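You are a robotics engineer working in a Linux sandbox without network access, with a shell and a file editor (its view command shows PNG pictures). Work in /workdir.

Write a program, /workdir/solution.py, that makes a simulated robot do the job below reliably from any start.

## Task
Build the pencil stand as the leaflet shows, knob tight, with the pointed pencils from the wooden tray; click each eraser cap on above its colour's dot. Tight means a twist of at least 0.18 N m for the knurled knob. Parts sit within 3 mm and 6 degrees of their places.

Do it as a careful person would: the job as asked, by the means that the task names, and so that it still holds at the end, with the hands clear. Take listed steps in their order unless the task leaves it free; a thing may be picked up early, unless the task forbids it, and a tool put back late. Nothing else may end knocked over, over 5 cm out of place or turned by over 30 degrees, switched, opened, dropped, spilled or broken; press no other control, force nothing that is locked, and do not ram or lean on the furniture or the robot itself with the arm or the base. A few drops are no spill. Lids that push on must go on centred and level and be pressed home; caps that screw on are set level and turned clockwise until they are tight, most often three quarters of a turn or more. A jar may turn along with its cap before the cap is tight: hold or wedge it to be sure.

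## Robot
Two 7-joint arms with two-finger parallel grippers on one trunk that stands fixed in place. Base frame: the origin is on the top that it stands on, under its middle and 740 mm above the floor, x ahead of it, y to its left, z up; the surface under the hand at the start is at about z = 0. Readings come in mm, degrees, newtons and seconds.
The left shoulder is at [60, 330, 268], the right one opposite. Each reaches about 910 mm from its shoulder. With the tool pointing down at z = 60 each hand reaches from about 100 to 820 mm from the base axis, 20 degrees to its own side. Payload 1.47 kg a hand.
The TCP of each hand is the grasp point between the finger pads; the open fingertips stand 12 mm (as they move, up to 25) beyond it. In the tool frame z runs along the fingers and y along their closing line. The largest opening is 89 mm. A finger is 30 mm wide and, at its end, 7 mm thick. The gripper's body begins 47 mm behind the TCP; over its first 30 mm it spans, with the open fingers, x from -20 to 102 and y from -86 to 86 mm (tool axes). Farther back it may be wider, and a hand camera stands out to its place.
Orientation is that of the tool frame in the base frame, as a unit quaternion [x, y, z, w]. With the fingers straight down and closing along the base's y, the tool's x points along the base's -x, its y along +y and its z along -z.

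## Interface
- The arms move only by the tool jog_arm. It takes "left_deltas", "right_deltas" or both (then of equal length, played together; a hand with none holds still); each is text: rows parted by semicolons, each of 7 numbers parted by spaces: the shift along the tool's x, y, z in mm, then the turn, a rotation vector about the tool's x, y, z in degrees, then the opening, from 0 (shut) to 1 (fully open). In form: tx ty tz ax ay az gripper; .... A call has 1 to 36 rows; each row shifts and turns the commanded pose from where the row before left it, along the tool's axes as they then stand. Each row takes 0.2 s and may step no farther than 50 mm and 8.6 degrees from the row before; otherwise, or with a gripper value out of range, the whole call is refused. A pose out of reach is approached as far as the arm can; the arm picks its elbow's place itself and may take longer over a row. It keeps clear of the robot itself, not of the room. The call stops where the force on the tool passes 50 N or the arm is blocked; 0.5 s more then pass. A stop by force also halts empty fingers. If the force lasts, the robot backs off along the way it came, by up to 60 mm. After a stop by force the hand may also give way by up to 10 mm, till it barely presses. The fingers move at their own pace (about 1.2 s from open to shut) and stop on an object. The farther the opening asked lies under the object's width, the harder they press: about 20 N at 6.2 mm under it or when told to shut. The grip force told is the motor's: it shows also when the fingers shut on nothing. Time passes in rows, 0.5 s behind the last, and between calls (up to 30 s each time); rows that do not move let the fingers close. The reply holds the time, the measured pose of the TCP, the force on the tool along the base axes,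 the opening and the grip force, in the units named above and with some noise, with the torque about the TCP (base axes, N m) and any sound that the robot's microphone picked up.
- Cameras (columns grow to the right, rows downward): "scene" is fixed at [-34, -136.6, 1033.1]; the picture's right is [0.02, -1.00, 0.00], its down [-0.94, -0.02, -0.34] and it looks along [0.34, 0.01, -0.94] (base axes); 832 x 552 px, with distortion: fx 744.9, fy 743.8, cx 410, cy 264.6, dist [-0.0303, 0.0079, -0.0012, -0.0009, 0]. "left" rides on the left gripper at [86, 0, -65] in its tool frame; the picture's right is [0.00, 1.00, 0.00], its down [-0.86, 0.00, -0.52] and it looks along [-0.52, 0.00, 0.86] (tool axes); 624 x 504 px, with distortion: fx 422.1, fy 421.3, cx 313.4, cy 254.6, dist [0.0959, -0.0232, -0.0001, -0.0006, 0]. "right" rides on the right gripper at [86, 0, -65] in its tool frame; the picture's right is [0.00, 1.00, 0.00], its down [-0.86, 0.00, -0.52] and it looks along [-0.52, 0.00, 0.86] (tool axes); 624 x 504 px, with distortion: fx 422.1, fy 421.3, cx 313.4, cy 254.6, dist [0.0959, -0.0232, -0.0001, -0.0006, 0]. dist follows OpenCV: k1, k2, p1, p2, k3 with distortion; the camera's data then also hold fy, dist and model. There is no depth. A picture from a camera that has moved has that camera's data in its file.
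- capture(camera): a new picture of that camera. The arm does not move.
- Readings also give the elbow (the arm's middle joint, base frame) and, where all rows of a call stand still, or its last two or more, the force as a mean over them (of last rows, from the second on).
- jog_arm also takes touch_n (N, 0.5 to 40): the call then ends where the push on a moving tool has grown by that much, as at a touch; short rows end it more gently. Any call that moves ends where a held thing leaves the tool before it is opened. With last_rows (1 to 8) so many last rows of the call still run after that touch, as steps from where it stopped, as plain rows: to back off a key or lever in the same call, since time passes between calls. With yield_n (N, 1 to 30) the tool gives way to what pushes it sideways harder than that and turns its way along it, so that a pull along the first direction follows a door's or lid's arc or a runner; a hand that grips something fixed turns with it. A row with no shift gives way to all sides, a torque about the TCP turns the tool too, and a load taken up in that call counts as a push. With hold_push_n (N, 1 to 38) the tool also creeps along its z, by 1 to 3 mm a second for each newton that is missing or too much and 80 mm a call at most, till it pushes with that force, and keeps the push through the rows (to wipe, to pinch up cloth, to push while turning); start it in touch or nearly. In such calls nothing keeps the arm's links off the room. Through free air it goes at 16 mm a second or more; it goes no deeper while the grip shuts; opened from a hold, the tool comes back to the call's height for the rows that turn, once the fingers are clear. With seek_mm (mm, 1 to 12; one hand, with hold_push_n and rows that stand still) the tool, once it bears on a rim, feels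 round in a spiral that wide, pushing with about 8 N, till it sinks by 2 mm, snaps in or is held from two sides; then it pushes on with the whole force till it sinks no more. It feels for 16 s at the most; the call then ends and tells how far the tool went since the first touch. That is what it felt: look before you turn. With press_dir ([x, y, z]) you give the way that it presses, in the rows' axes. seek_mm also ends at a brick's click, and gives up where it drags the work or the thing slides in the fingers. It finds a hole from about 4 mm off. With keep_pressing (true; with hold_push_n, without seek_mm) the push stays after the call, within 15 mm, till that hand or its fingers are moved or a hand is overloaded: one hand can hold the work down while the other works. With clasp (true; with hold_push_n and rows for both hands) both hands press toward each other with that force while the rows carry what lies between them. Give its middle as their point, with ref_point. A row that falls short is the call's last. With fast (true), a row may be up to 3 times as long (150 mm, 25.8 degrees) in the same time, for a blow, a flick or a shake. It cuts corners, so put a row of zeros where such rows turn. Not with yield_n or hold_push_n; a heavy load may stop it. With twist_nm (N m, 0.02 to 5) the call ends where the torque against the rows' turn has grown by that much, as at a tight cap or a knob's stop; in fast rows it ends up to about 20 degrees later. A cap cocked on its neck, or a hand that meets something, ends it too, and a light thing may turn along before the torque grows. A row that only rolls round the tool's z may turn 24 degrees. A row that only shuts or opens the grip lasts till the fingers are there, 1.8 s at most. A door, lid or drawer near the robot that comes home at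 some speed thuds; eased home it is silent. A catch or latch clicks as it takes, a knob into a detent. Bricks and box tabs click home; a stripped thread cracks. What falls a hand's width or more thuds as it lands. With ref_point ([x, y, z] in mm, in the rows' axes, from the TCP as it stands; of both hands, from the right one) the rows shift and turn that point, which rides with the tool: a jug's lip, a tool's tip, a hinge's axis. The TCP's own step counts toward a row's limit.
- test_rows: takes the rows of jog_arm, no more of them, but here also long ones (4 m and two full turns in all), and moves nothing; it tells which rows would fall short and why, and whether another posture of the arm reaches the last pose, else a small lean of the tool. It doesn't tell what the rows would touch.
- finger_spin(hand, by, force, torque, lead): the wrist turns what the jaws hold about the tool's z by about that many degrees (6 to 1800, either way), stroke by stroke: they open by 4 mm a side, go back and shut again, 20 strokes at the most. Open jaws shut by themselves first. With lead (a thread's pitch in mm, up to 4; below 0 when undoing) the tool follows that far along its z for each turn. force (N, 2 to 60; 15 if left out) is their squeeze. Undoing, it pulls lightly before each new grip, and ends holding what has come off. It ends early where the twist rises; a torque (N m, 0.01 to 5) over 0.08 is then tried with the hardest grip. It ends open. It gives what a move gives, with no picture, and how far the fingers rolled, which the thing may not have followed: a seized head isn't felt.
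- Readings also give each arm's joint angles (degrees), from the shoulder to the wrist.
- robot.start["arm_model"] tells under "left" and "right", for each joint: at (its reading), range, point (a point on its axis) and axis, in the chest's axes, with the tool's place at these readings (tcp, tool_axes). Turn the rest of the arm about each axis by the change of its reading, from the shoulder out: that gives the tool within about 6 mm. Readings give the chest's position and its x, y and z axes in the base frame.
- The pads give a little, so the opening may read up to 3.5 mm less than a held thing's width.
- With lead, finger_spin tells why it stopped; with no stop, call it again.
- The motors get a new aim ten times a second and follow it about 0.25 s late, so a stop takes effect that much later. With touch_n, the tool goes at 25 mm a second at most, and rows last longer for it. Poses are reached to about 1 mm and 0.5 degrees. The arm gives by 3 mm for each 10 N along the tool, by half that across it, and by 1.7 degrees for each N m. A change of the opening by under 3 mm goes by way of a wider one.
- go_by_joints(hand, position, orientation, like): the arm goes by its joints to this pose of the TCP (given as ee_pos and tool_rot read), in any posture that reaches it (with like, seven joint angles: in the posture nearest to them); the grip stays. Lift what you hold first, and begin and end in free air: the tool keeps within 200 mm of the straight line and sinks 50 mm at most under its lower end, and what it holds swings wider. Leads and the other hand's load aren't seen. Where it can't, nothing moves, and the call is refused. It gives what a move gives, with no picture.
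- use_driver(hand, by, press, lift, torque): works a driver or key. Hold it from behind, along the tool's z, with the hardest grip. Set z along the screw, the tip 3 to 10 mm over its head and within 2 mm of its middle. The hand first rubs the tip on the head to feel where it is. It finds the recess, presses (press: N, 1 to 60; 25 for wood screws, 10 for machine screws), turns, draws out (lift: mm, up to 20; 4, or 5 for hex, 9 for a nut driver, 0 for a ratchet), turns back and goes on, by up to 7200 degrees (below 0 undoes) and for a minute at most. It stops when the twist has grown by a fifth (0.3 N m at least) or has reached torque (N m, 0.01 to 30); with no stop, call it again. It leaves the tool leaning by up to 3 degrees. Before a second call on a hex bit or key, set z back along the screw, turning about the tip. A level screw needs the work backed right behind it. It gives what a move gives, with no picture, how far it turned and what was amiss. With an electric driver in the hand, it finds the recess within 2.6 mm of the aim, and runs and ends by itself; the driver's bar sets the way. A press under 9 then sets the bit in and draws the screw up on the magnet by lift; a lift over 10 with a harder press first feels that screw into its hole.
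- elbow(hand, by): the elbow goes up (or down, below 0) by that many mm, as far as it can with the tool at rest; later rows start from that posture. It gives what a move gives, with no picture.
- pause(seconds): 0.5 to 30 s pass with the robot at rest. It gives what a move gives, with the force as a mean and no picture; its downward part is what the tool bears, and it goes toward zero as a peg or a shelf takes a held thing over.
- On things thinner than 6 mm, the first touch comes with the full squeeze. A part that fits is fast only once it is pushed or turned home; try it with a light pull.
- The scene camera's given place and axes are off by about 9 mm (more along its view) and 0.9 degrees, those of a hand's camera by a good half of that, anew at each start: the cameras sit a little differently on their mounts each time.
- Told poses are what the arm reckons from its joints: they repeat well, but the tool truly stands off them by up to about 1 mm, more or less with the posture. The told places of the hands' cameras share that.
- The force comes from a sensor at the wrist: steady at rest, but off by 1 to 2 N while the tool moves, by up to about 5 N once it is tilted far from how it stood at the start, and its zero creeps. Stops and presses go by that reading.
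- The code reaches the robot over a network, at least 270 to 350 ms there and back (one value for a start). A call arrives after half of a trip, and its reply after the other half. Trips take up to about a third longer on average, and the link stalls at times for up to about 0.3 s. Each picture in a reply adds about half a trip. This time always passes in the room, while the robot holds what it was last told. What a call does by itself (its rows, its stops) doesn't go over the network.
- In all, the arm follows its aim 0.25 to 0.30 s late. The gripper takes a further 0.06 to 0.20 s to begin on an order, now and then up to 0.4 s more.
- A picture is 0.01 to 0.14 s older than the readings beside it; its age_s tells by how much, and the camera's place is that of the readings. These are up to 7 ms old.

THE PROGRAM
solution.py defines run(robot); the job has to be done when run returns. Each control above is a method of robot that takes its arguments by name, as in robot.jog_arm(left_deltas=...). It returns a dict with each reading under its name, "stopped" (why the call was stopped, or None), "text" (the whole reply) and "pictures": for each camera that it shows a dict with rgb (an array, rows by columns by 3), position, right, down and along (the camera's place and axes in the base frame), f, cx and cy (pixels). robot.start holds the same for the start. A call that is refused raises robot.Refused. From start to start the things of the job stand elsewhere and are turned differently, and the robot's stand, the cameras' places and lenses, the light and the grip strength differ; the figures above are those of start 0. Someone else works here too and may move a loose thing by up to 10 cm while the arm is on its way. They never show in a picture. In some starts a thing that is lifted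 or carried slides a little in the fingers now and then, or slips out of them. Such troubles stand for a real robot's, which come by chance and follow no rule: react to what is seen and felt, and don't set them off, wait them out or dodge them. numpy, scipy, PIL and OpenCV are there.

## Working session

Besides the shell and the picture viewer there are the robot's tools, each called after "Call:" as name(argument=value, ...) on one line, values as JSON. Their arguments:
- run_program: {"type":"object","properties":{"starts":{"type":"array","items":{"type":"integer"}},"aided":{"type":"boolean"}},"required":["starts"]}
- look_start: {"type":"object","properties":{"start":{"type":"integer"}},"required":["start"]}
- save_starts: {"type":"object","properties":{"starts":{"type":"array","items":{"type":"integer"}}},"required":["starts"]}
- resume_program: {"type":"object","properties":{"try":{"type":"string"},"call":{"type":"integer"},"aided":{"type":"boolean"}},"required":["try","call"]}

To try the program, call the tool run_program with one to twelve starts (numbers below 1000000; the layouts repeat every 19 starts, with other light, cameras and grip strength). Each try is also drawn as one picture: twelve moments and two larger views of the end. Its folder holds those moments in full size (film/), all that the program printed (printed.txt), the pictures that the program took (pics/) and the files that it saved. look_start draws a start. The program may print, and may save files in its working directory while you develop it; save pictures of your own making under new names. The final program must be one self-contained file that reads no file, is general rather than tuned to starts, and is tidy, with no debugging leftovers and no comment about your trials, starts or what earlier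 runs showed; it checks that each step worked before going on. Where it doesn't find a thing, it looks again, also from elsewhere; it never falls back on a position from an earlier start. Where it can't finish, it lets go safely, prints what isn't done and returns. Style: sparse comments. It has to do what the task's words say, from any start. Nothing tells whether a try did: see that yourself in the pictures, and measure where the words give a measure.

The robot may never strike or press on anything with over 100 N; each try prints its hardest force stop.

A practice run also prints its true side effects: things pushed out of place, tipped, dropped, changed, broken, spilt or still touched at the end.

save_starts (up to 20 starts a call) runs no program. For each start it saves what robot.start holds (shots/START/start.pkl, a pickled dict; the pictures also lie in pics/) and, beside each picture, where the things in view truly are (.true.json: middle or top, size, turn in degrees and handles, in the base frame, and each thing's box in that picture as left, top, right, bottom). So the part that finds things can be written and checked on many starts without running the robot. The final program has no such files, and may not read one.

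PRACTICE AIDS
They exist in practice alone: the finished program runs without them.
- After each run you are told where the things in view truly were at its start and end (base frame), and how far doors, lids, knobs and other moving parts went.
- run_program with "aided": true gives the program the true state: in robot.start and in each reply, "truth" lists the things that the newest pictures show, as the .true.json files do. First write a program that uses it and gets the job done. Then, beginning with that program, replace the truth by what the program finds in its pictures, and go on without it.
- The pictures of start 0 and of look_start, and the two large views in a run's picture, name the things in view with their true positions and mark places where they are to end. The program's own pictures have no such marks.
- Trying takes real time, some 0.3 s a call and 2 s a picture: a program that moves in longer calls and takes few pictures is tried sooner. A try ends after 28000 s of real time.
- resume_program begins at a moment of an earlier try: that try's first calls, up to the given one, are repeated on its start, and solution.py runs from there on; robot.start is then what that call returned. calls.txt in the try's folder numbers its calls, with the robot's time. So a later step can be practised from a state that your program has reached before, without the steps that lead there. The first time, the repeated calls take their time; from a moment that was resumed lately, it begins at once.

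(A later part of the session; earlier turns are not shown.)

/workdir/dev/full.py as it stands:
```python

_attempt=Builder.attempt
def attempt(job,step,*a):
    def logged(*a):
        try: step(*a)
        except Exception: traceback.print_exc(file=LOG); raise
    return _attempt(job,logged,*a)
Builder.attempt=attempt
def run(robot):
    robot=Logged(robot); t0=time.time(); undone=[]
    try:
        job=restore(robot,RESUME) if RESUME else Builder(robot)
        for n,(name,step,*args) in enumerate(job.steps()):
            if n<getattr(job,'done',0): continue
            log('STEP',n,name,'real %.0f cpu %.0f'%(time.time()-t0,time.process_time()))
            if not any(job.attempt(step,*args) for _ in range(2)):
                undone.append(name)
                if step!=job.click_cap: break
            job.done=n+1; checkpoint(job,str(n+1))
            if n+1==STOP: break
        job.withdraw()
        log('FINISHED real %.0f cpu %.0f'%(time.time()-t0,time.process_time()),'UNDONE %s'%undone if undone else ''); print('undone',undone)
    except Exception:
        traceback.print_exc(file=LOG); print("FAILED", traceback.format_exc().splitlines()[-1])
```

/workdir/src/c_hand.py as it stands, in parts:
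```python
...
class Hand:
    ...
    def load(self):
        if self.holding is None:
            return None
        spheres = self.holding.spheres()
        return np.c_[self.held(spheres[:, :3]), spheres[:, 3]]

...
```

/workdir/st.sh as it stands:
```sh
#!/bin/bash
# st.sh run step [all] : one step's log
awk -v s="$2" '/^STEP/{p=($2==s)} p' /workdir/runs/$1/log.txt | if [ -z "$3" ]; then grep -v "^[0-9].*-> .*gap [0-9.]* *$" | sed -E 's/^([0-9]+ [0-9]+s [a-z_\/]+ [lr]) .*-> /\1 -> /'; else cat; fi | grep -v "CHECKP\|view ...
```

View /workdir/tmp/a.png

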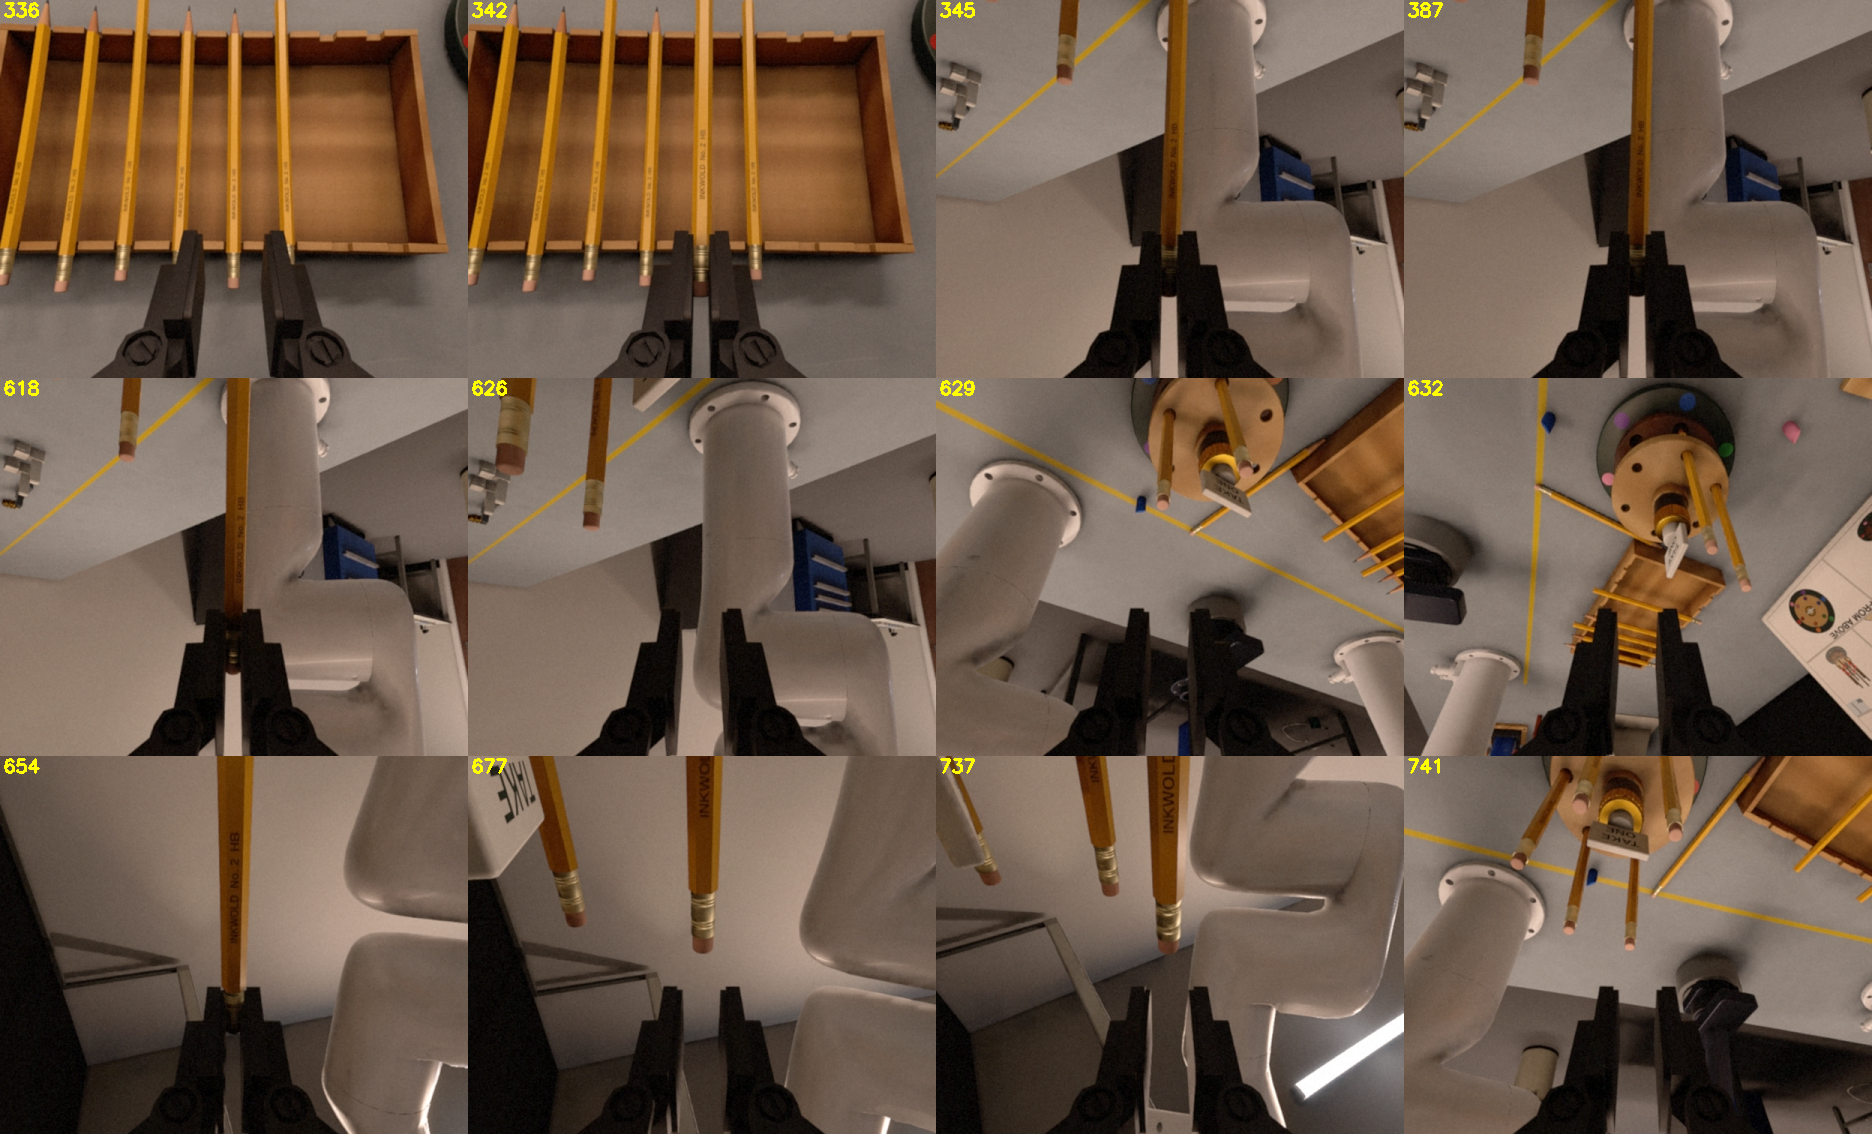

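Call:
run_program(starts=[106,30,49], aided=true)

```text
start 106: the program ran to its end; ended at 990 s after 435 calls; force stops 0; side effects: none; picture: runs/029_start106/film.png
truly, at the start (base frame, mm): socket disc middle [217.0, 369.0, 14.0], turned -9.0 degrees; brass spacer middle [466.0, 614.0, 13.0], turned 3.0 degrees; guide disc middle [62.0, 539.0, 13.0], turned -82.0 degrees; top collar middle [595.0, 447.0, 10.0], turned 132.0 degrees; pointed pencil middle [335.0, 46.0, 35.0], turned 170.0 degrees; pointed pencil middle [331.0, 14.0, 35.0], turned -10.0 degrees; pointed pencil middle [319.0, -49.0, 35.0], turned 170.0 degrees; pointed pencil middle [312.0, -80.0, 35.0], turned 170.0 degrees; pointed pencil middle [303.0, -143.0, 34.0], turned -10.0 degrees; pointed pencil middle [293.0, -174.0, 35.0], turned 170.0 degrees; knurled knob middle [551.0, 533.0, 13.0], turned 98.0 degrees; small sign middle [408.0, 172.0, 20.0], turned 170.0 degrees; eraser cap middle [490.0, 414.0, 13.0], turned 79.0 degrees; eraser cap middle [466.0, 547.0, 13.0], turned -173.0 degrees; eraser cap middle [307.0, 452.0, 13.0], turned 56.0 degrees; eraser cap middle [309.0, 501.0, 13.0], turned -34.0 degrees
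truly, at the end (base frame, mm): socket disc middle [270.0, 205.0, 28.0], turned -90.0 degrees; guide disc middle [270.0, 205.0, 81.0], turned 150.0 degrees; pointed pencil middle [232.0, 184.0, 113.0], turned 59.0 degrees; pointed pencil middle [310.0, 184.0, 113.0], turned 74.0 degrees; pointed pencil middle [232.0, 228.0, 113.0], turned 119.0 degrees; pointed pencil middle [271.0, 249.0, 113.0], turned 150.0 degrees; pointed pencil middle [309.0, 227.0, 113.0], turned 149.0 degrees; pointed pencil middle [272.0, 160.0, 113.0], turned 134.0 degrees; small sign middle [270.0, 205.0, 150.0], turned 90.0 degrees; eraser cap middle [490.0, 414.0, 13.0], turned 79.0 degrees; eraser cap middle [466.0, 547.0, 13.0], turned -173.0 degrees; eraser cap middle [307.0, 452.0, 13.0], turned 56.0 degrees; eraser cap middle [309.0, 501.0, 13.0], turned -34.0 degrees; eraser cap middle [384.0, 271.0, 13.0], turned 99.0 degrees; knurled nut middle [100.0, -700.0, 143.0], turned -90.0 degrees; knurled nut middle [100.0, -780.0, 143.0], turned -90.0 degrees
undone []

start 30: the program ran to its end; ended at 934 s after 422 calls; force stops 0; side effects: none; picture: runs/029_start30/film.png
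truly, at the start (base frame, mm): socket disc middle [217.0, 369.0, 14.0], turned -9.0 degrees; brass spacer middle [466.0, 614.0, 13.0], turned 3.0 degrees; guide disc middle [62.0, 539.0, 13.0], turned -82.0 degrees; top collar middle [595.0, 447.0, 10.0], turned 132.0 degrees; pointed pencil middle [335.0, 46.0, 35.0], turned 170.0 degrees; pointed pencil middle [331.0, 14.0, 35.0], turned -10.0 degrees; pointed pencil middle [319.0, -49.0, 35.0], turned 170.0 degrees; pointed pencil middle [312.0, -80.0, 35.0], turned 170.0 degrees; pointed pencil middle [303.0, -143.0, 34.0], turned -10.0 degrees; knurled knob middle [551.0, 533.0, 13.0], turned 98.0 degrees; small sign middle [408.0, 172.0, 20.0], turned 170.0 degrees; eraser cap middle [490.0, 414.0, 13.0], turned 79.0 degrees; eraser cap middle [466.0, 547.0, 13.0], turned -173.0 degrees; eraser cap middle [307.0, 452.0, 13.0], turned 56.0 degrees; eraser cap middle [309.0, 501.0, 13.0], turned -34.0 degrees; eraser cap middle [384.0, 271.0, 13.0], turned 99.0 degrees
truly, at the end (base frame, mm): socket disc middle [270.0, 205.0, 28.0], turned -91.0 degrees; guide disc middle [269.0, 206.0, 81.0], turned 150.0 degrees; top collar middle [270.0, 205.0, 104.0], turned 11.0 degrees; pointed pencil middle [232.0, 230.0, 113.0], turned 119.0 degrees; pointed pencil middle [308.0, 183.0, 113.0], turned 164.0 degrees; pointed pencil middle [309.0, 228.0, 113.0], turned 148.0 degrees; pointed pencil middle [271.0, 250.0, 113.0], turned 149.0 degrees; knurled knob middle [270.0, 206.0, 126.0], turned 19.0 degrees; small sign middle [270.0, 206.0, 150.0], turned 90.0 degrees; eraser cap middle [490.0, 414.0, 13.0], turned 79.0 degrees; eraser cap middle [466.0, 547.0, 13.0], turned -173.0 degrees; eraser cap middle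 [143.0, 215.0, 13.0], turned 131.0 degrees; eraser cap middle [384.0, 271.0, 13.0], turned 99.0 degrees; knurled nut middle [100.0, -700.0, 143.0], turned -90.0 degrees; knurled nut middle [100.0, -780.0, 143.0], turned -90.0 degrees; sharpener top middle [100.0, -740.0, 130.0], turned -90.0 degrees
undone []

start 49: the program ran to its end; ended at 947 s after 423 calls; force stops 0; side effects: none; picture: runs/029_start49/film.png
truly, at the start (base frame, mm): socket disc middle [217.0, 369.0, 14.0], turned -9.0 degrees; brass spacer middle [466.0, 614.0, 13.0], turned 3.0 degrees; guide disc middle [62.0, 539.0, 13.0], turned -82.0 degrees; top collar middle [595.0, 447.0, 10.0], turned 132.0 degrees; pointed pencil middle [335.0, 46.0, 35.0], turned 170.0 degrees; pointed pencil middle [331.0, 14.0, 35.0], turned -10.0 degrees; pointed pencil middle [319.0, -49.0, 35.0], turned 170.0 degrees; pointed pencil middle [312.0, -80.0, 35.0], turned 170.0 degrees; pointed pencil middle [303.0, -143.0, 34.0], turned -10.0 degrees; pointed pencil middle [293.0, -174.0, 35.0], turned 170.0 degrees; knurled knob middle [551.0, 533.0, 13.0], turned 98.0 degrees; small sign middle [408.0, 172.0, 20.0], turned 170.0 degrees; eraser cap middle [490.0, 414.0, 13.0], turned 79.0 degrees; eraser cap middle [466.0, 547.0, 13.0], turned -173.0 degrees; eraser cap middle [307.0, 452.0, 13.0], turned 56.0 degrees; eraser cap middle [143.0, 215.0, 13.0], turned 131.0 degrees
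truly, at the end (base frame, mm): socket disc middle [270.0, 205.0, 28.0], turned -150.0 degrees; guide disc middle [270.0, 205.0, 81.0], turned 150.0 degrees; top collar middle [270.0, 205.0, 104.0], turned -3.0 degrees; pointed pencil middle [270.0, 251.0, 113.0], turned 150.0 degrees; pointed pencil middle [309.0, 227.0, 113.0], turned 149.0 degrees; pointed pencil middle [233.0, 229.0, 113.0], turned 120.0 degrees; pointed pencil middle [233.0, 182.0, 113.0], turned 119.0 degrees; pointed pencil middle [308.0, 182.0, 113.0], turned 148.0 degrees; pointed pencil middle [271.0, 160.0, 113.0], turned 135.0 degrees; knurled knob middle [270.0, 205.0, 126.0], turned 14.0 degrees; small sign middle [270.0, 205.0, 150.0], turned 90.0 degrees; eraser cap middle [490.0, 414.0, 13.0], turned 79.0 degrees; eraser cap middle [466.0, 547.0, 13.0], turned -173.0 degrees; eraser cap middle [307.0, 452.0, 13.0], turned 56.0 degrees; eraser cap middle [309.0, 501.0, 13.0], turned -34.0 degrees; eraser cap middle [384.0, 271.0, 13.0], turned 99.0 degrees
undone []
```

```bash
cd /workdir && python3 sm.py '029*'; grep -h "calibrated\|# guide" runs/029_start106/log.txt; for s in 8 9 10 11; do ./st.sh 029_start106 $s | grep -v "sight\|refined" | cut -c1-150; done; python3 - <<'E'
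calls=[l.split() for l in open('/workdir/runs/028_start106/calls.txt')]
print(' '.join(f"{c[0]}:{c[1]}{c[3][0]}" for c in calls[303:330])); print(' '.join(f"{c[0]}:{c[1]}{c[3][0]}" for c in calls[567:576]))
E
```

```text
029_start30 ['934'] [4: inspectx2] [5: relay inspectx2] [8: sunkx3] [13: SLIP] => FINISHED real 1012 cpu 94 
029_start49 ['947'] [1: inspectx4 grippedx2] [12: SLIP] => FINISHED real 961 cpu 68 
029_start106 ['990'] [4: inspectx2] [5: relay inspectx2] [10: sunkx3] [12: surveyx1] [13: SLIP] => FINISHED real 1052 cpu 101 
  # calibrated left [-0.97 -0.24 -5.73 -0.19  0.62 -0.35  0.07] [269.81 205.14   0.  ] 90.03 0.86
  # calibrated right [ 1.19  0.55  0.16 -0.47  0.24  0.51  0.59] [270.21 205.01   0.  ] 89.96 0.93
  # guide [ 0.39 -0.22 67.49] 0.33 0.73
STEP 8 pencil 1 real 652 cpu 79
 TRUE pencil [312.0, -80.0, 35.0] yaw 170.0 tilt 90 err [0.5 0.2 0.1]
 # plan ('right', 'Seat', 16.8)
 TRUE pencil [312.0, -80.0, 35.0] yaw 170.0 tilt 90 err [0.7 0.1 0.4]
 # gripped 6.8 7.7 [-0.09 -0.1 0.29]
 TRUE held pencil [312.0, -80.0, 92.0] yaw -38.0 tilt 90 err [0.8 0.1 0.3] tool [0.5 -0.2 -0.7] 
 TRUE held pencil [271.0, 249.0, 202.0] yaw 150.0 tilt 0 err [0.6 -0.8 0.9] tool [0.2 -0.4 -1.3] 
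265 637s sink/slide r -> [289.3, 238.7, 246.7] F [-0.4, 0.4, 1.3] Tz -0.03 gap 6.8 stopped in row 13 (right hand): TOUCH
 # sunk [-0. 0. 0.] [-0.52 0.27 38.88] False
268 650s sink/slide r -> [289.3, 239.0, 207.6] F [-0.1, 0.3, 1.3] Tz 0.0 gap 6.8 stopped in row 17 (right hand): TOUCH
 # sunk [0. 0. 0.] [-0.37 0.58 -0.23] False
 # top 0.6 0.72 [0.97 -0.78 190. ] 19.14 0.43
 TRUE pencil [271.0, 249.0, 113.0] yaw 150.0 tilt 1 err [0.3 -0.2 0.5]
STEP 9 pencil 2 real 717 cpu 86
 TRUE pencil [303.0, -143.0, 34.0] yaw -10.0 tilt 90 err [0.5 -0.4 -0.8]
 # plan ('right', 'Seat', 13.7)
 TRUE pencil [303.0, -143.0, 34.0] yaw -10.0 tilt 90 err [0.7 -0.4 -0.8]
 # gripped 6.8 7.7 [0.17 -0.27 0.11]
 TRUE held pencil [302.0, -143.0, 92.0] yaw -3.0 tilt 90 err [-0. -0. -0.1] tool [0. 0. 0.1] 
 TRUE held pencil [309.0, 228.0, 201.0] yaw 150.0 tilt 0 err [0.2 -0.4 0.3] tool [0.1 -0.3 -0.5] 
293 692s sink/slide r -> [327.6, 215.4, 247.2] F [0.0, 0.2, 1.0] Tz -0.01 gap 6.8 stopped in row 13 (right hand): TOUCH
 # sunk [-0. 0. 0.] [0.03 -0.48 39.09] False
296 705s sink/slide r -> [328.3, 215.9, 208.2] F [0.2, 0.6, 1.2] Tz 0.02 gap 6.8 stopped in row 16 (right hand): TOUCH
 # sunk [0. 0. 0.] [-0.57 -0.69 0.18] False
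 # top 0.54 0.87 [0.44 -1.42 190. ] 19.16 0.43
 TRUE pencil [309.0, 227.0, 113.0] yaw 149.0 tilt 1 err [0.2 0. 0.5]
STEP 10 pencil 3 real 774 cpu 88
 TRUE pencil [319.0, -49.0, 35.0] yaw -178.0 tilt 90 err [1.3 -0. 0. ]
 # plan ('left', 'Seat', 14.0)
 TRUE pencil [319.0, -49.0, 35.0] yaw -178.0 tilt 90 err [0.8 0. 0.3]
 # gripped 6.8 7.7 [0.25 -0.05 -0.15]
 TRUE held pencil [319.0, -49.0, 92.0] yaw -105.0 tilt 90 err [1.1 0. -0.7] tool [-1.3 0.2 -0.3] 
 TRUE held pencil [231.0, 227.0, 201.0] yaw 120.0 tilt 1 err [-0.9 -0.1 0.3] tool [-0.5 0.8 0.1] 
325 762s sink/slide l -> [242.2, 209.7, 250.7] F [-0.2, -0.3, -0.9] Tz -0.06 gap 6.8 stopped in row 13 (left hand): TOUCH
 # sunk [0. -0. 0.] [0.68 -0.46 39.1 ] False
328 772s sink/slide l -> [242.2, 209.4, 250.6] F [-0.5, 0.1, -1.7] Tz -0.04 gap 6.8 stopped in row 3 (left hand): TOUCH
 # sunk [-0. -0. 0.] [0.11 -0.48 39.06] False
331 785s sink/slide l -> [242.1, 209.7, 211.8] F [-0.6, -0.2, -0.6] Tz -0.07 gap 6.8 stopped in row 16 (left hand): TOUCH
 # sunk [-0. -0. 0.] [0.16 -0.2 0.25] False
 # top 0.72 0.83 [-1.32 4.65 190. ] 20.87 0.57
 TRUE pencil [232.0, 228.0, 113.0] yaw 119.0 tilt 1 err [1. -1.7 0.5]
STEP 11 pencil 4 real 860 cpu 90
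 TRUE pencil [331.0, 14.0, 35.0] yaw -10.0 tilt 90 err [1.1 0.1 0.1]
 # plan ('left', 'Seat', 13.5)
 TRUE pencil [331.0, 14.0, 35.0] yaw -10.0 tilt 90 err [1.5 -0.2 1. ]
 # gripped 6.8 7.7 [-0.48 -0.38 0.68]
 TRUE held pencil [331.0, 14.0, 92.0] yaw -7.0 tilt 90 err [1.2 0.8 0.4] tool [0.6 -1. -0.9] 
 TRUE held pencil [308.0, 184.0, 202.0] yaw 75.0 tilt 0 err [-0.4 0.4 1.2] tool [1.1 -0.5 -0.5] 
357 829s sink/slide l -> [303.0, 161.6, 245.8] F [-0.3, 0.0, 0.4] Tz -0.05 gap 6.8 stopped in row 13 (left hand): TOUCH
 # sunk [0. 0. -0.] [0.19 -0.81 38.21] False
360 843s sink/slide l -> [302.8, 161.7, 207.0] F [-0.5, 0.2, 0.4] Tz -0.07 gap 6.8 stopped in row 16 (left hand): TOUCH
 # sunk [0. -0. 0.] [-0.01 -0.71 -0.59] False
 # top 0.67 0.79 [1.87 -0.81 190. ] 19.17 0.44
 TRUE pencil [310.0, 183.0, 113.0] yaw 74.0 tilt 1 err [0.6 -0.3 0.5]
304:718.5c 305:719.8j 306:720.9j 307:723.0j 308:724.1j 309:725.2j 310:727.1j 311:728.2j 312:729.3j 313:731.2j 314:732.3j 315:733.3j 316:735.4j 317:736.4j 318:737.5j 319:739.5j 320:740.6j 321:741.6j 322:743.0g 323:747.6g 324:752.5j 325:754.2j 326:755.6j 327:758.4j 328:761.0g 329:762.3p 330:762.7c
568:1179.5c 569:1180.8j 570:1181.9j 571:1185.9j 572:1187.8j 573:1189.1j 574:1190.5p 575:1190.9c 576:1193.1g
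```

```bash
cd /workdir && awk -v s=10 '/^STEP/{p=($2==s)} p' runs/029_start106/log.txt | grep "view [0-9]\|go/swing" | cut -c1-150; python3 - <<'E'
import json,glob,numpy as np
for n in (331,336,342,345,387,618,626):
    j=json.load(open(glob.glob(f'/workdir/runs/028_start106/pics/{n:03d}_left.json')[0]))
    print(n,np.round(j['position'],1),np.round(j['along'],3),np.round(j['right'],3))
for f in sorted(glob.glob('/workdir/runs/029_start106/pics/*_left.json')):
    j=json.load(open(f))
    if np.linalg.norm(np.array(j['position'])-(323,137,285))<60 or np.linalg.norm(np.array(j['position'])-(400,-64,221))<30: print(f[-13:],np.round(j['position'],1),np.round(j['along'],3),np.round(j['right'],3))
E
```

```text
301 714s go/swing r [589.0, -218.3, 294.7] [-6, 19, 4, 86, 33, 88, -77] -> [588.9, -218.0, 294.5] F [0.2, 0.5, 0.4] Tz 0.02 gap 14.8 
302 717s go/swing r [406.6, -647.5, 347.3] [-53, 3, 2, 94, 16, 89, -39] -> [408.2, -647.1, 347.0] F [0.0, 0.7, 0.0] Tz -0.02 gap 14.8 
303 720s go/swing r [-9.5, -724.1, 400.0] [-100, -14, 0, 103, 0, 91, 0] -> [-8.2, -724.3, 400.2] F [0.2, 0.5, 0.1] Tz 0.0 gap 14.8 
305 726s go/swing l [357.6, 644.1, 332.6] [-48, -10, -2, 112, 6, 78, -27] -> [357.3, 645.0, 332.3] F [-0.1, 0.0, 0.4] Tz -0.01 gap 88.8 
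306 727s go/swing l [511.3, 288.6, 265.7] [1, -7, -1, 120, 14, 65, -56] -> [510.2, 287.9, 265.6] F [0.2, -0.4, 0.2] Tz 0.0 gap 88.8 
307 730s go/swing l [321.0, -48.6, 199.8] [49, -4, 0, 128, 21, 52, -84] -> [321.2, -47.9, 200.0] F [0.0, -0.1, 0.0] Tz -0.02 gap 88.8 
   view 63 look_at call 309
311 739s go/swing l [414.8, -66.9, 113.9] [38, 56, 0, 55, 20, 109, -152] -> [415.2, -66.3, 114.1] F [0.0, -0.7, -1.3] Tz -0.07 gap 22.8 
   view 64 approach call 313
   view 65 take call 319
320 754s go/swing l [241.8, 209.7, 300.0] [46, -14, 0, 123, -11, 115, -14] -> [242.1, 209.8, 299.8] F [-0.4, -0.4, -1.6] Tz -0.05 gap 6.8 
   view 66 mount call 322
   view 67 confirm call 335
331 [ 285.  -103.   287.4] [ 0.12   0.208 -0.971] [-0.865  0.502  0.001]
336 [400.3 -63.9 220.8] [-0.235  0.04  -0.971] [ 0.18   0.984 -0.003]
342 [400.3 -63.4 221.4] [-0.235  0.04  -0.971] [ 0.18   0.984 -0.003]
345 [323.  136.6 284.6] [-0.686  0.687 -0.239] [-0.708 -0.706  0.002]
387 [322.9 136.8 284.7] [-0.689  0.684 -0.241] [-0.705 -0.709  0.003]
618 [322.1 136.4 285.1] [-0.686  0.686 -0.241] [-0.707 -0.707 -0.   ]
626 [322.7 137.2 253.1] [-0.686  0.686 -0.241] [-0.707 -0.707 -0.   ]
129_left.json [344.6 162.5 254.3] [-0.447  0.255 -0.857] [-0.497 -0.868  0.001]
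137_left.json [344.7 162.1 243. ] [-0.448  0.255 -0.857] [-0.497 -0.868  0.001]
197_left.json [345.8 162.  242.3] [-0.451  0.255 -0.855] [-0.497 -0.868  0.004]
232_left.json [345.1 161.8 242.3] [-0.444  0.258 -0.858] [-0.499 -0.866 -0.002]
263_left.json [270.  118.8 270.8] [ 0.004  0.517 -0.856] [-1.     0.002 -0.004]
271_left.json [269.9 118.5 281.1] [ 0.004  0.517 -0.856] [-1.     0.002 -0.003]
356_left.json [400.4 -64.3 220.8] [-0.233  0.045 -0.971] [0.18  0.984 0.003]
362_left.json [400.6 -64.7 220.2] [-0.233  0.046 -0.971] [0.181 0.984 0.003]
365_left.json [296.  116.5 284.9] [-0.484  0.841 -0.242] [-0.867 -0.498  0.001]
```

```bash
cd /workdir && md5sum final_v1.py solution.py && wc -l src/*.py final_v1.py && cat final.sh mk.sh
```

```text
53f7cbcc84923b0ea63e503fe974e75c  final_v1.py
f975345d596e980d31179116d6e8c3c6  solution.py
   109 src/a_head.py
   149 src/b_arm.py
   194 src/c_hand.py
   280 src/d_view.py
   205 src/e_parts.py
   332 src/g_cell.py
   301 src/h_grip.py
   277 src/j_job.py
  1830 final_v1.py
  3677 total
#!/bin/bash
cd /workdir
cat src/[a-z]_*.py | grep -vE '^\s*(note|truth)\(' > solution.py
python3 -m py_compile solution.py && ! grep -nE '\b(note|truth)\b' solution.py; wc -l solution.py; md5sum solution.py
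#!/bin/bash
# mk.sh [checkpoint] [stop]
cd /workdir; printf "\nRESUME='%s'; STOP=%s\n" "$1" "${2:-99}" > tmp/opt.py; ./build.sh dev/rec.py tmp/opt.py dev/full.py
```

```bash
cd /workdir && cat src/j_job.py
```

```text
# ---------------------------------------------------------------- the job

PECKS = np.vstack([np.zeros(3), ring(1.3, 0, count=6)[[0, 3, 1, 4, 2, 5]], ring(2.4, 0, count=9, first=20)])
GUIDE_TOP, PENCIL_FOOT, CAP_DEPTH = 80.0, 17.5, 11.6
TIGHT = 0.27


class Builder(Picker):
    """The leaflet's steps."""

    def __init__(self, robot):
        super().__init__(robot)
        self.holes = {}

    def mount(self, kind, seat, insert):
        """Takes the part to its seat and inserts it, till a picture shows it there."""
        for _ in range(6):
            plan = None
            try:
                plan = self.take(kind, seat)
                hand = plan.hand
                with suppress(Blocked):
                    for _ in range(1 if kind is PENCIL else 2):
                        hand.go((plan.goal * hand.held.inverse()).raised(seat.rise))
                        view, hand.snapped = hand.look(), False
                        if not self.steady(view) or insert(plan, view):
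                            break
                        hand.slide((plan.goal * hand.held.inverse()).raised(seat.rise))
                if hand.holding:
                    self.put_down(hand)
                    continue
            except Dropped:
                hand = next(hand for hand in self.hands if hand.holding)
                hand.holding = None
                note("DROPPED", hand.now.p, hand.part().p)
                hand.set_fingers(hand.grip_gap + 8)
                hand.slide(hand.aim.raised(30))
            last = kind.middle(hand.part())
            if plan and np.linalg.norm((last - plan.goal.p)[:2]) < 30 and self.confirm(hand, kind, plan.goal):
                return
            self.lose(kind, last)
            self.traces[kind] = last
        raise Trouble(f"the {kind.name} doesn't go on")

    def lower(self, hand, goal, entry, home, force):
        """Lowers the held part till it snaps in or touches less than home above its goal; off a rim it tries beside."""
        tool = goal * hand.held.inverse()
        hand.slide(tool.raised(entry + 4))
        tool.p += at_height(goal.p - hand.part().p, 0)
        height = entry + 1
        for attempt, offset in enumerate(PECKS):
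            aside = Pose(tool.p + offset, tool.axes)
            hand.slide(aside.raised(height + 3))
            untouched = hand.slide(aside.raised(-5), step=3 if height > 20 else 2, touch_n=force)
            height = hand.part().p[2] - goal.p[2]
            if home < height < entry - 20:
                hand.press(8, 6.0)
                height = hand.part().p[2] - goal.p[2]
            note("lowered", offset, hand.part().p - goal.p, untouched, hand.snapped)
            if hand.snapped or height < home + min(0.4 * attempt, 1.2):
                return hand.snapped or not untouched
            hand.slide(hand.aim.raised(3))
        return False

    def feed(self, hand, goal):
        """Feeds the held pencil through the guide disc and tells whether it ends at the depth of its socket.

        It may hang askew, so the hole is also felt for on both sides; circling with the point in the hole centres it.
        """
        def sink(aside):
            untouched = hand.slide(Pose(tool.p + aside - 8 * UP, tool.axes), step=3, touch_n=2.5)
            note("sunk", aside, hand.part().p - goal.p, untouched)
            return np.nan if untouched else hand.part().p[2] - goal.p[2]

        tool, entry = goal * hand.held.inverse(), GUIDE_TOP - PENCIL_FOOT
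        hand.slide(tool.raised(entry + 8))
        tool.p += at_height(goal.p - hand.part().p, 0)
        across = tool.axes[:, 1]
        for sway in np.outer((0, 6, -6, 12, -12), np.cross(UP, across)):
            hand.slide(Pose(tool.p + sway, tool.axes).raised(entry + 8))
            height = sink(sway)
            if not height > entry - 4:
                break
            hand.slide(hand.aim.raised(8))
        for aside in np.outer((0, 0, 1.6, -1.6, 0, 0.8, -0.8), across):
            if not 9 < height < entry - 12:
                break
            hand.slide(Pose(tool.p + aside, tool.axes).raised(height + 1.8))
            hand.circle(5)
            height = sink(aside)
        return -2.8 < height <= 9

    def find_top(self, view, foot):
        """The middle of the eraser's top, if the picture shows that of a pencil standing at foot."""
        for score, pose in search([view], ERASER, [Pose(foot + UP * PENCIL.height)], 8):
            pose, support = fit([view], ERASER, pose, (1.5, 1.5, 0, 0, 0, 0), reaches=(3, 2))
            hue, saturation, _ = (np.median(view.at(layer, ERASER.cover(view, pose, 0.7))) for layer in view.hsv())
            note("top", score, support, pose.p - foot, hue, saturation); truth("", PENCIL, Pose((pose.p + foot) / 2 - 95 * UP))
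            if score > 0.3 and support > 0.55 and 10 < hue < 25 and 0.25 < saturation < 0.85:
                return pose.p
        return None

    def shows_seated(self, view, kind, goal):
        if kind is PENCIL:
            return self.find_top(view, goal.p) is not None
        play, sway = (2.5, 5) if kind in CAPS else (0.7, 0)
        for _, near in search([view], kind.shape, [goal], sway):
            pose, support = fit([view], kind.shape, near, (play, play, 2, 0, 0, 3 if kind.period else 0), reaches=(6, 3, 2))
            colour = colouring([view], kind, pose)
            note("check", kind.name, pose.p - goal.p, wrap(pose.yaw - goal.yaw), "support", support, "colour", colour); truth("placed", kind, goal)
            return support > 0.35 and colour > 0.25 and abs(pose.p[2] - goal.p[2]) < 3
        return False

    def confirm(self, hand, kind, goal):
        """Whether the part is seen in its place, from where the hand is or else from two other sides."""
        views = [hand.look()]
        while not self.shows_seated(views[-1], kind, goal):
            if len(views) == 3:
                return False
            views.append(self.look_at(hand, goal(UP * kind.height), 190, 45, unlike=[view.tool for view in views]))
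        return True

    def stack(self, kind, z):
        def insert(plan, _):
            if not self.lower(plan.hand, plan.goal, STUD_TOP - z, 7, 5):
                return False
            self.release(plan.hand, STUD_TOP + 15 - z)
            return True

        self.mount(kind, Seat(self, z * UP, np.arange(0, 360, kind.period or 15), STUD_TOP - z, ["post"]), insert)
        if kind.radius > 50:
            self.room.put("discs", self.base.p, 57, z + 14)
        self.room.put("post", self.base.p, 16, STUD_TOP)

    def screw_knob(self):
        def insert(plan, _):
            hand = plan.hand
            if not self.lower(hand, plan.goal, 10, 9.2, 5):
                return False
            hand.holding = None
            for _ in range(5):
                hand.read(self.robot.finger_spin(hand=hand.side, by=1440, force=15, torque=TIGHT, lead=1.25))
                hand.aim, hand.opening = hand.now, hand.gap
                tight = "twist" in hand.stopped
                if tight:
                    break
            hand.slide(hand.aim.raised(45))
            if not tight:
                raise Trouble("the knob doesn't get tight")
            return True

        self.mount(KNOB, Seat(self, 114 * UP, np.arange(0, 360, 15), 10, ["post"], square=True), insert)
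        self.room.put("post", self.base.p, 16, 130)
        self.room.put("pin", self.base.p, 4, 139)

    def push_sign(self):
        def insert(plan, _):
            if not self.lower(plan.hand, plan.goal, 9, 4, 6):
                return False
            plan.hand.press(8)
            self.release(plan.hand, 50)
            return True

        self.mount(SIGN, Seat(self, 130 * UP, (0, 180), 9, ["post", "pin"]), insert)
        self.room.put_box("pin", self.base.raised(85), vec(19, 3, 85))

    def measure_guide(self):
        hand, views = self.right, []
        for _ in range(2):
            views.append(self.look_at(hand, self.base.p + GUIDE_TOP * UP, 250, 25, unlike=[view.tool for view in views]))
        pose, support = fit(views, GUIDE.shape, self.base_for(hand).raised(68), (1, 1, 0.7, 0, 0, 3), reaches=(6, 3, 2))
        guide = self.base_for(hand).inverse() * pose
        note("guide", guide.p, guide.yaw, support)
        if support < 0.3:
            raise Trouble("the guide disc's holes aren't seen")
        self.holes = {colour: at_height(guide(HOLE_CIRCLE * towards(angle)), PENCIL_FOOT) for colour, angle in self.bearings.items()}

    def stand_pencil(self):
        def insert(plan, _):
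            if not self.feed(plan.hand, plan.goal):
                return False
            self.release(plan.hand, 35)
            return True

        empty = [colour for colour in COLOURS if f"{colour} pencil" not in self.room.cylinders]
        colour = max(empty, key=lambda colour: np.linalg.norm(self.base(self.holes[colour]) - self.right.chain.shoulder))
        self.mount(PENCIL, Seat(self, self.holes[colour], np.arange(0, 360, 15), GUIDE_TOP - PENCIL_FOOT), insert)
        self.room.put(f"{colour} pencil", self.base(self.holes[colour]), 8, PENCIL_FOOT + PENCIL.height + 2)

    def check_pencil(self, colour):
        """Stands a pencil at the dot again if none is seen there and a loose one is found."""
        hand = min(self.hands, key=lambda hand: hand.parked)
        foot = self.base_for(hand)(self.holes[colour])
        try:
            if self.confirm(hand, PENCIL, Pose(foot)):
                return
            self.lose(PENCIL, foot)
            self.traces[PENCIL] = foot
            self.locate(PENCIL)
        except Trouble:
            return
        self.room.drop(f"{colour} pencil")
        self.stand_pencil()

    def click_cap(self, kind):
        def insert(plan, view):
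            hand = plan.hand
            foot, hover = self.base_for(hand)(self.holes[kind.tone]), hand.aim
            top = self.find_top(view, foot)
            for rise in (15, -12):
                if top is None:
                    hand.slide(hover.raised(rise))
                    top = self.find_top(hand.look(), foot)
            if top is not None:
                plan.goal = Pose(top - CAP_DEPTH * UP, plan.goal.axes)
            if not self.lower(hand, plan.goal, CAP_DEPTH, 4, 6):
                return False
            if not hand.snapped:
                hand.press(11)
            self.release(hand, 45)
            return True

        self.check_pencil(kind.tone)
        place, spins = self.holes[kind.tone] + UP * (PENCIL.height - CAP_DEPTH), np.arange(0, 360, 15)
        self.mount(kind, Seat(self, place, spins, CAP_DEPTH, [f"{kind.tone} pencil"], 12.0 * (spins % 180 != 0)), insert)
        self.room.put(f"{kind.tone} pencil", self.base(place), 11, place[2] + kind.height + 2)

    def steps(self):
        """Each step's name, with the function and the arguments that do it."""
        stacked = (SOCKET, BASE_TOP), (SPACER, 42.0), (GUIDE, 68.0), (COLLAR, 94.0)
        return [("finding the kit", self.explore),
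                *[(kind.name, self.stack, kind, z) for kind, z in stacked],
                ("knob", self.screw_knob), ("sign", self.push_sign), ("finding the holes", self.measure_guide),
                *[(f"pencil {number}", self.stand_pencil) for number in range(1, 7)],
                *[(kind.name, self.click_cap, kind) for kind in CAPS]]

    def attempt(self, step, *arguments):
        try:
            step(*arguments)
        except (Trouble, self.robot.Refused) as trouble:
            print(f"Trouble: {trouble}.")
            self.withdraw()
            return False
        return True

    def build(self):
        """Gives the names of the steps that fail twice or can't follow; the caps don't depend on each other."""
        undone, stuck = [], False
        for name, step, *arguments in self.steps():
            if stuck or not any(self.attempt(step, *arguments) for _ in range(2)):
                undone.append(name)
                stuck = stuck or step != self.click_cap
        return undone

    def withdraw(self):
        """Sets down what is still held and takes the hands away."""
        for hand in self.hands:
            with suppress(Trouble):
                if hand.holding:
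                    self.put_down(hand)
            with suppress(Trouble):
                if hand.holding:
                    hand.slide(hand.aim.raised(-hand.now.p[2]), step=4, touch_n=3)
                    self.release(hand, HOVER)
            hand.holding = None
        for hand in self.hands:
            with suppress(Trouble):
                self.park(hand)


def run(robot):
    job = Builder(robot)
    undone = job.build()
    job.withdraw()
    print(f"Not done: {', '.join(undone)}." if undone else "The pencil stand is built.")
```

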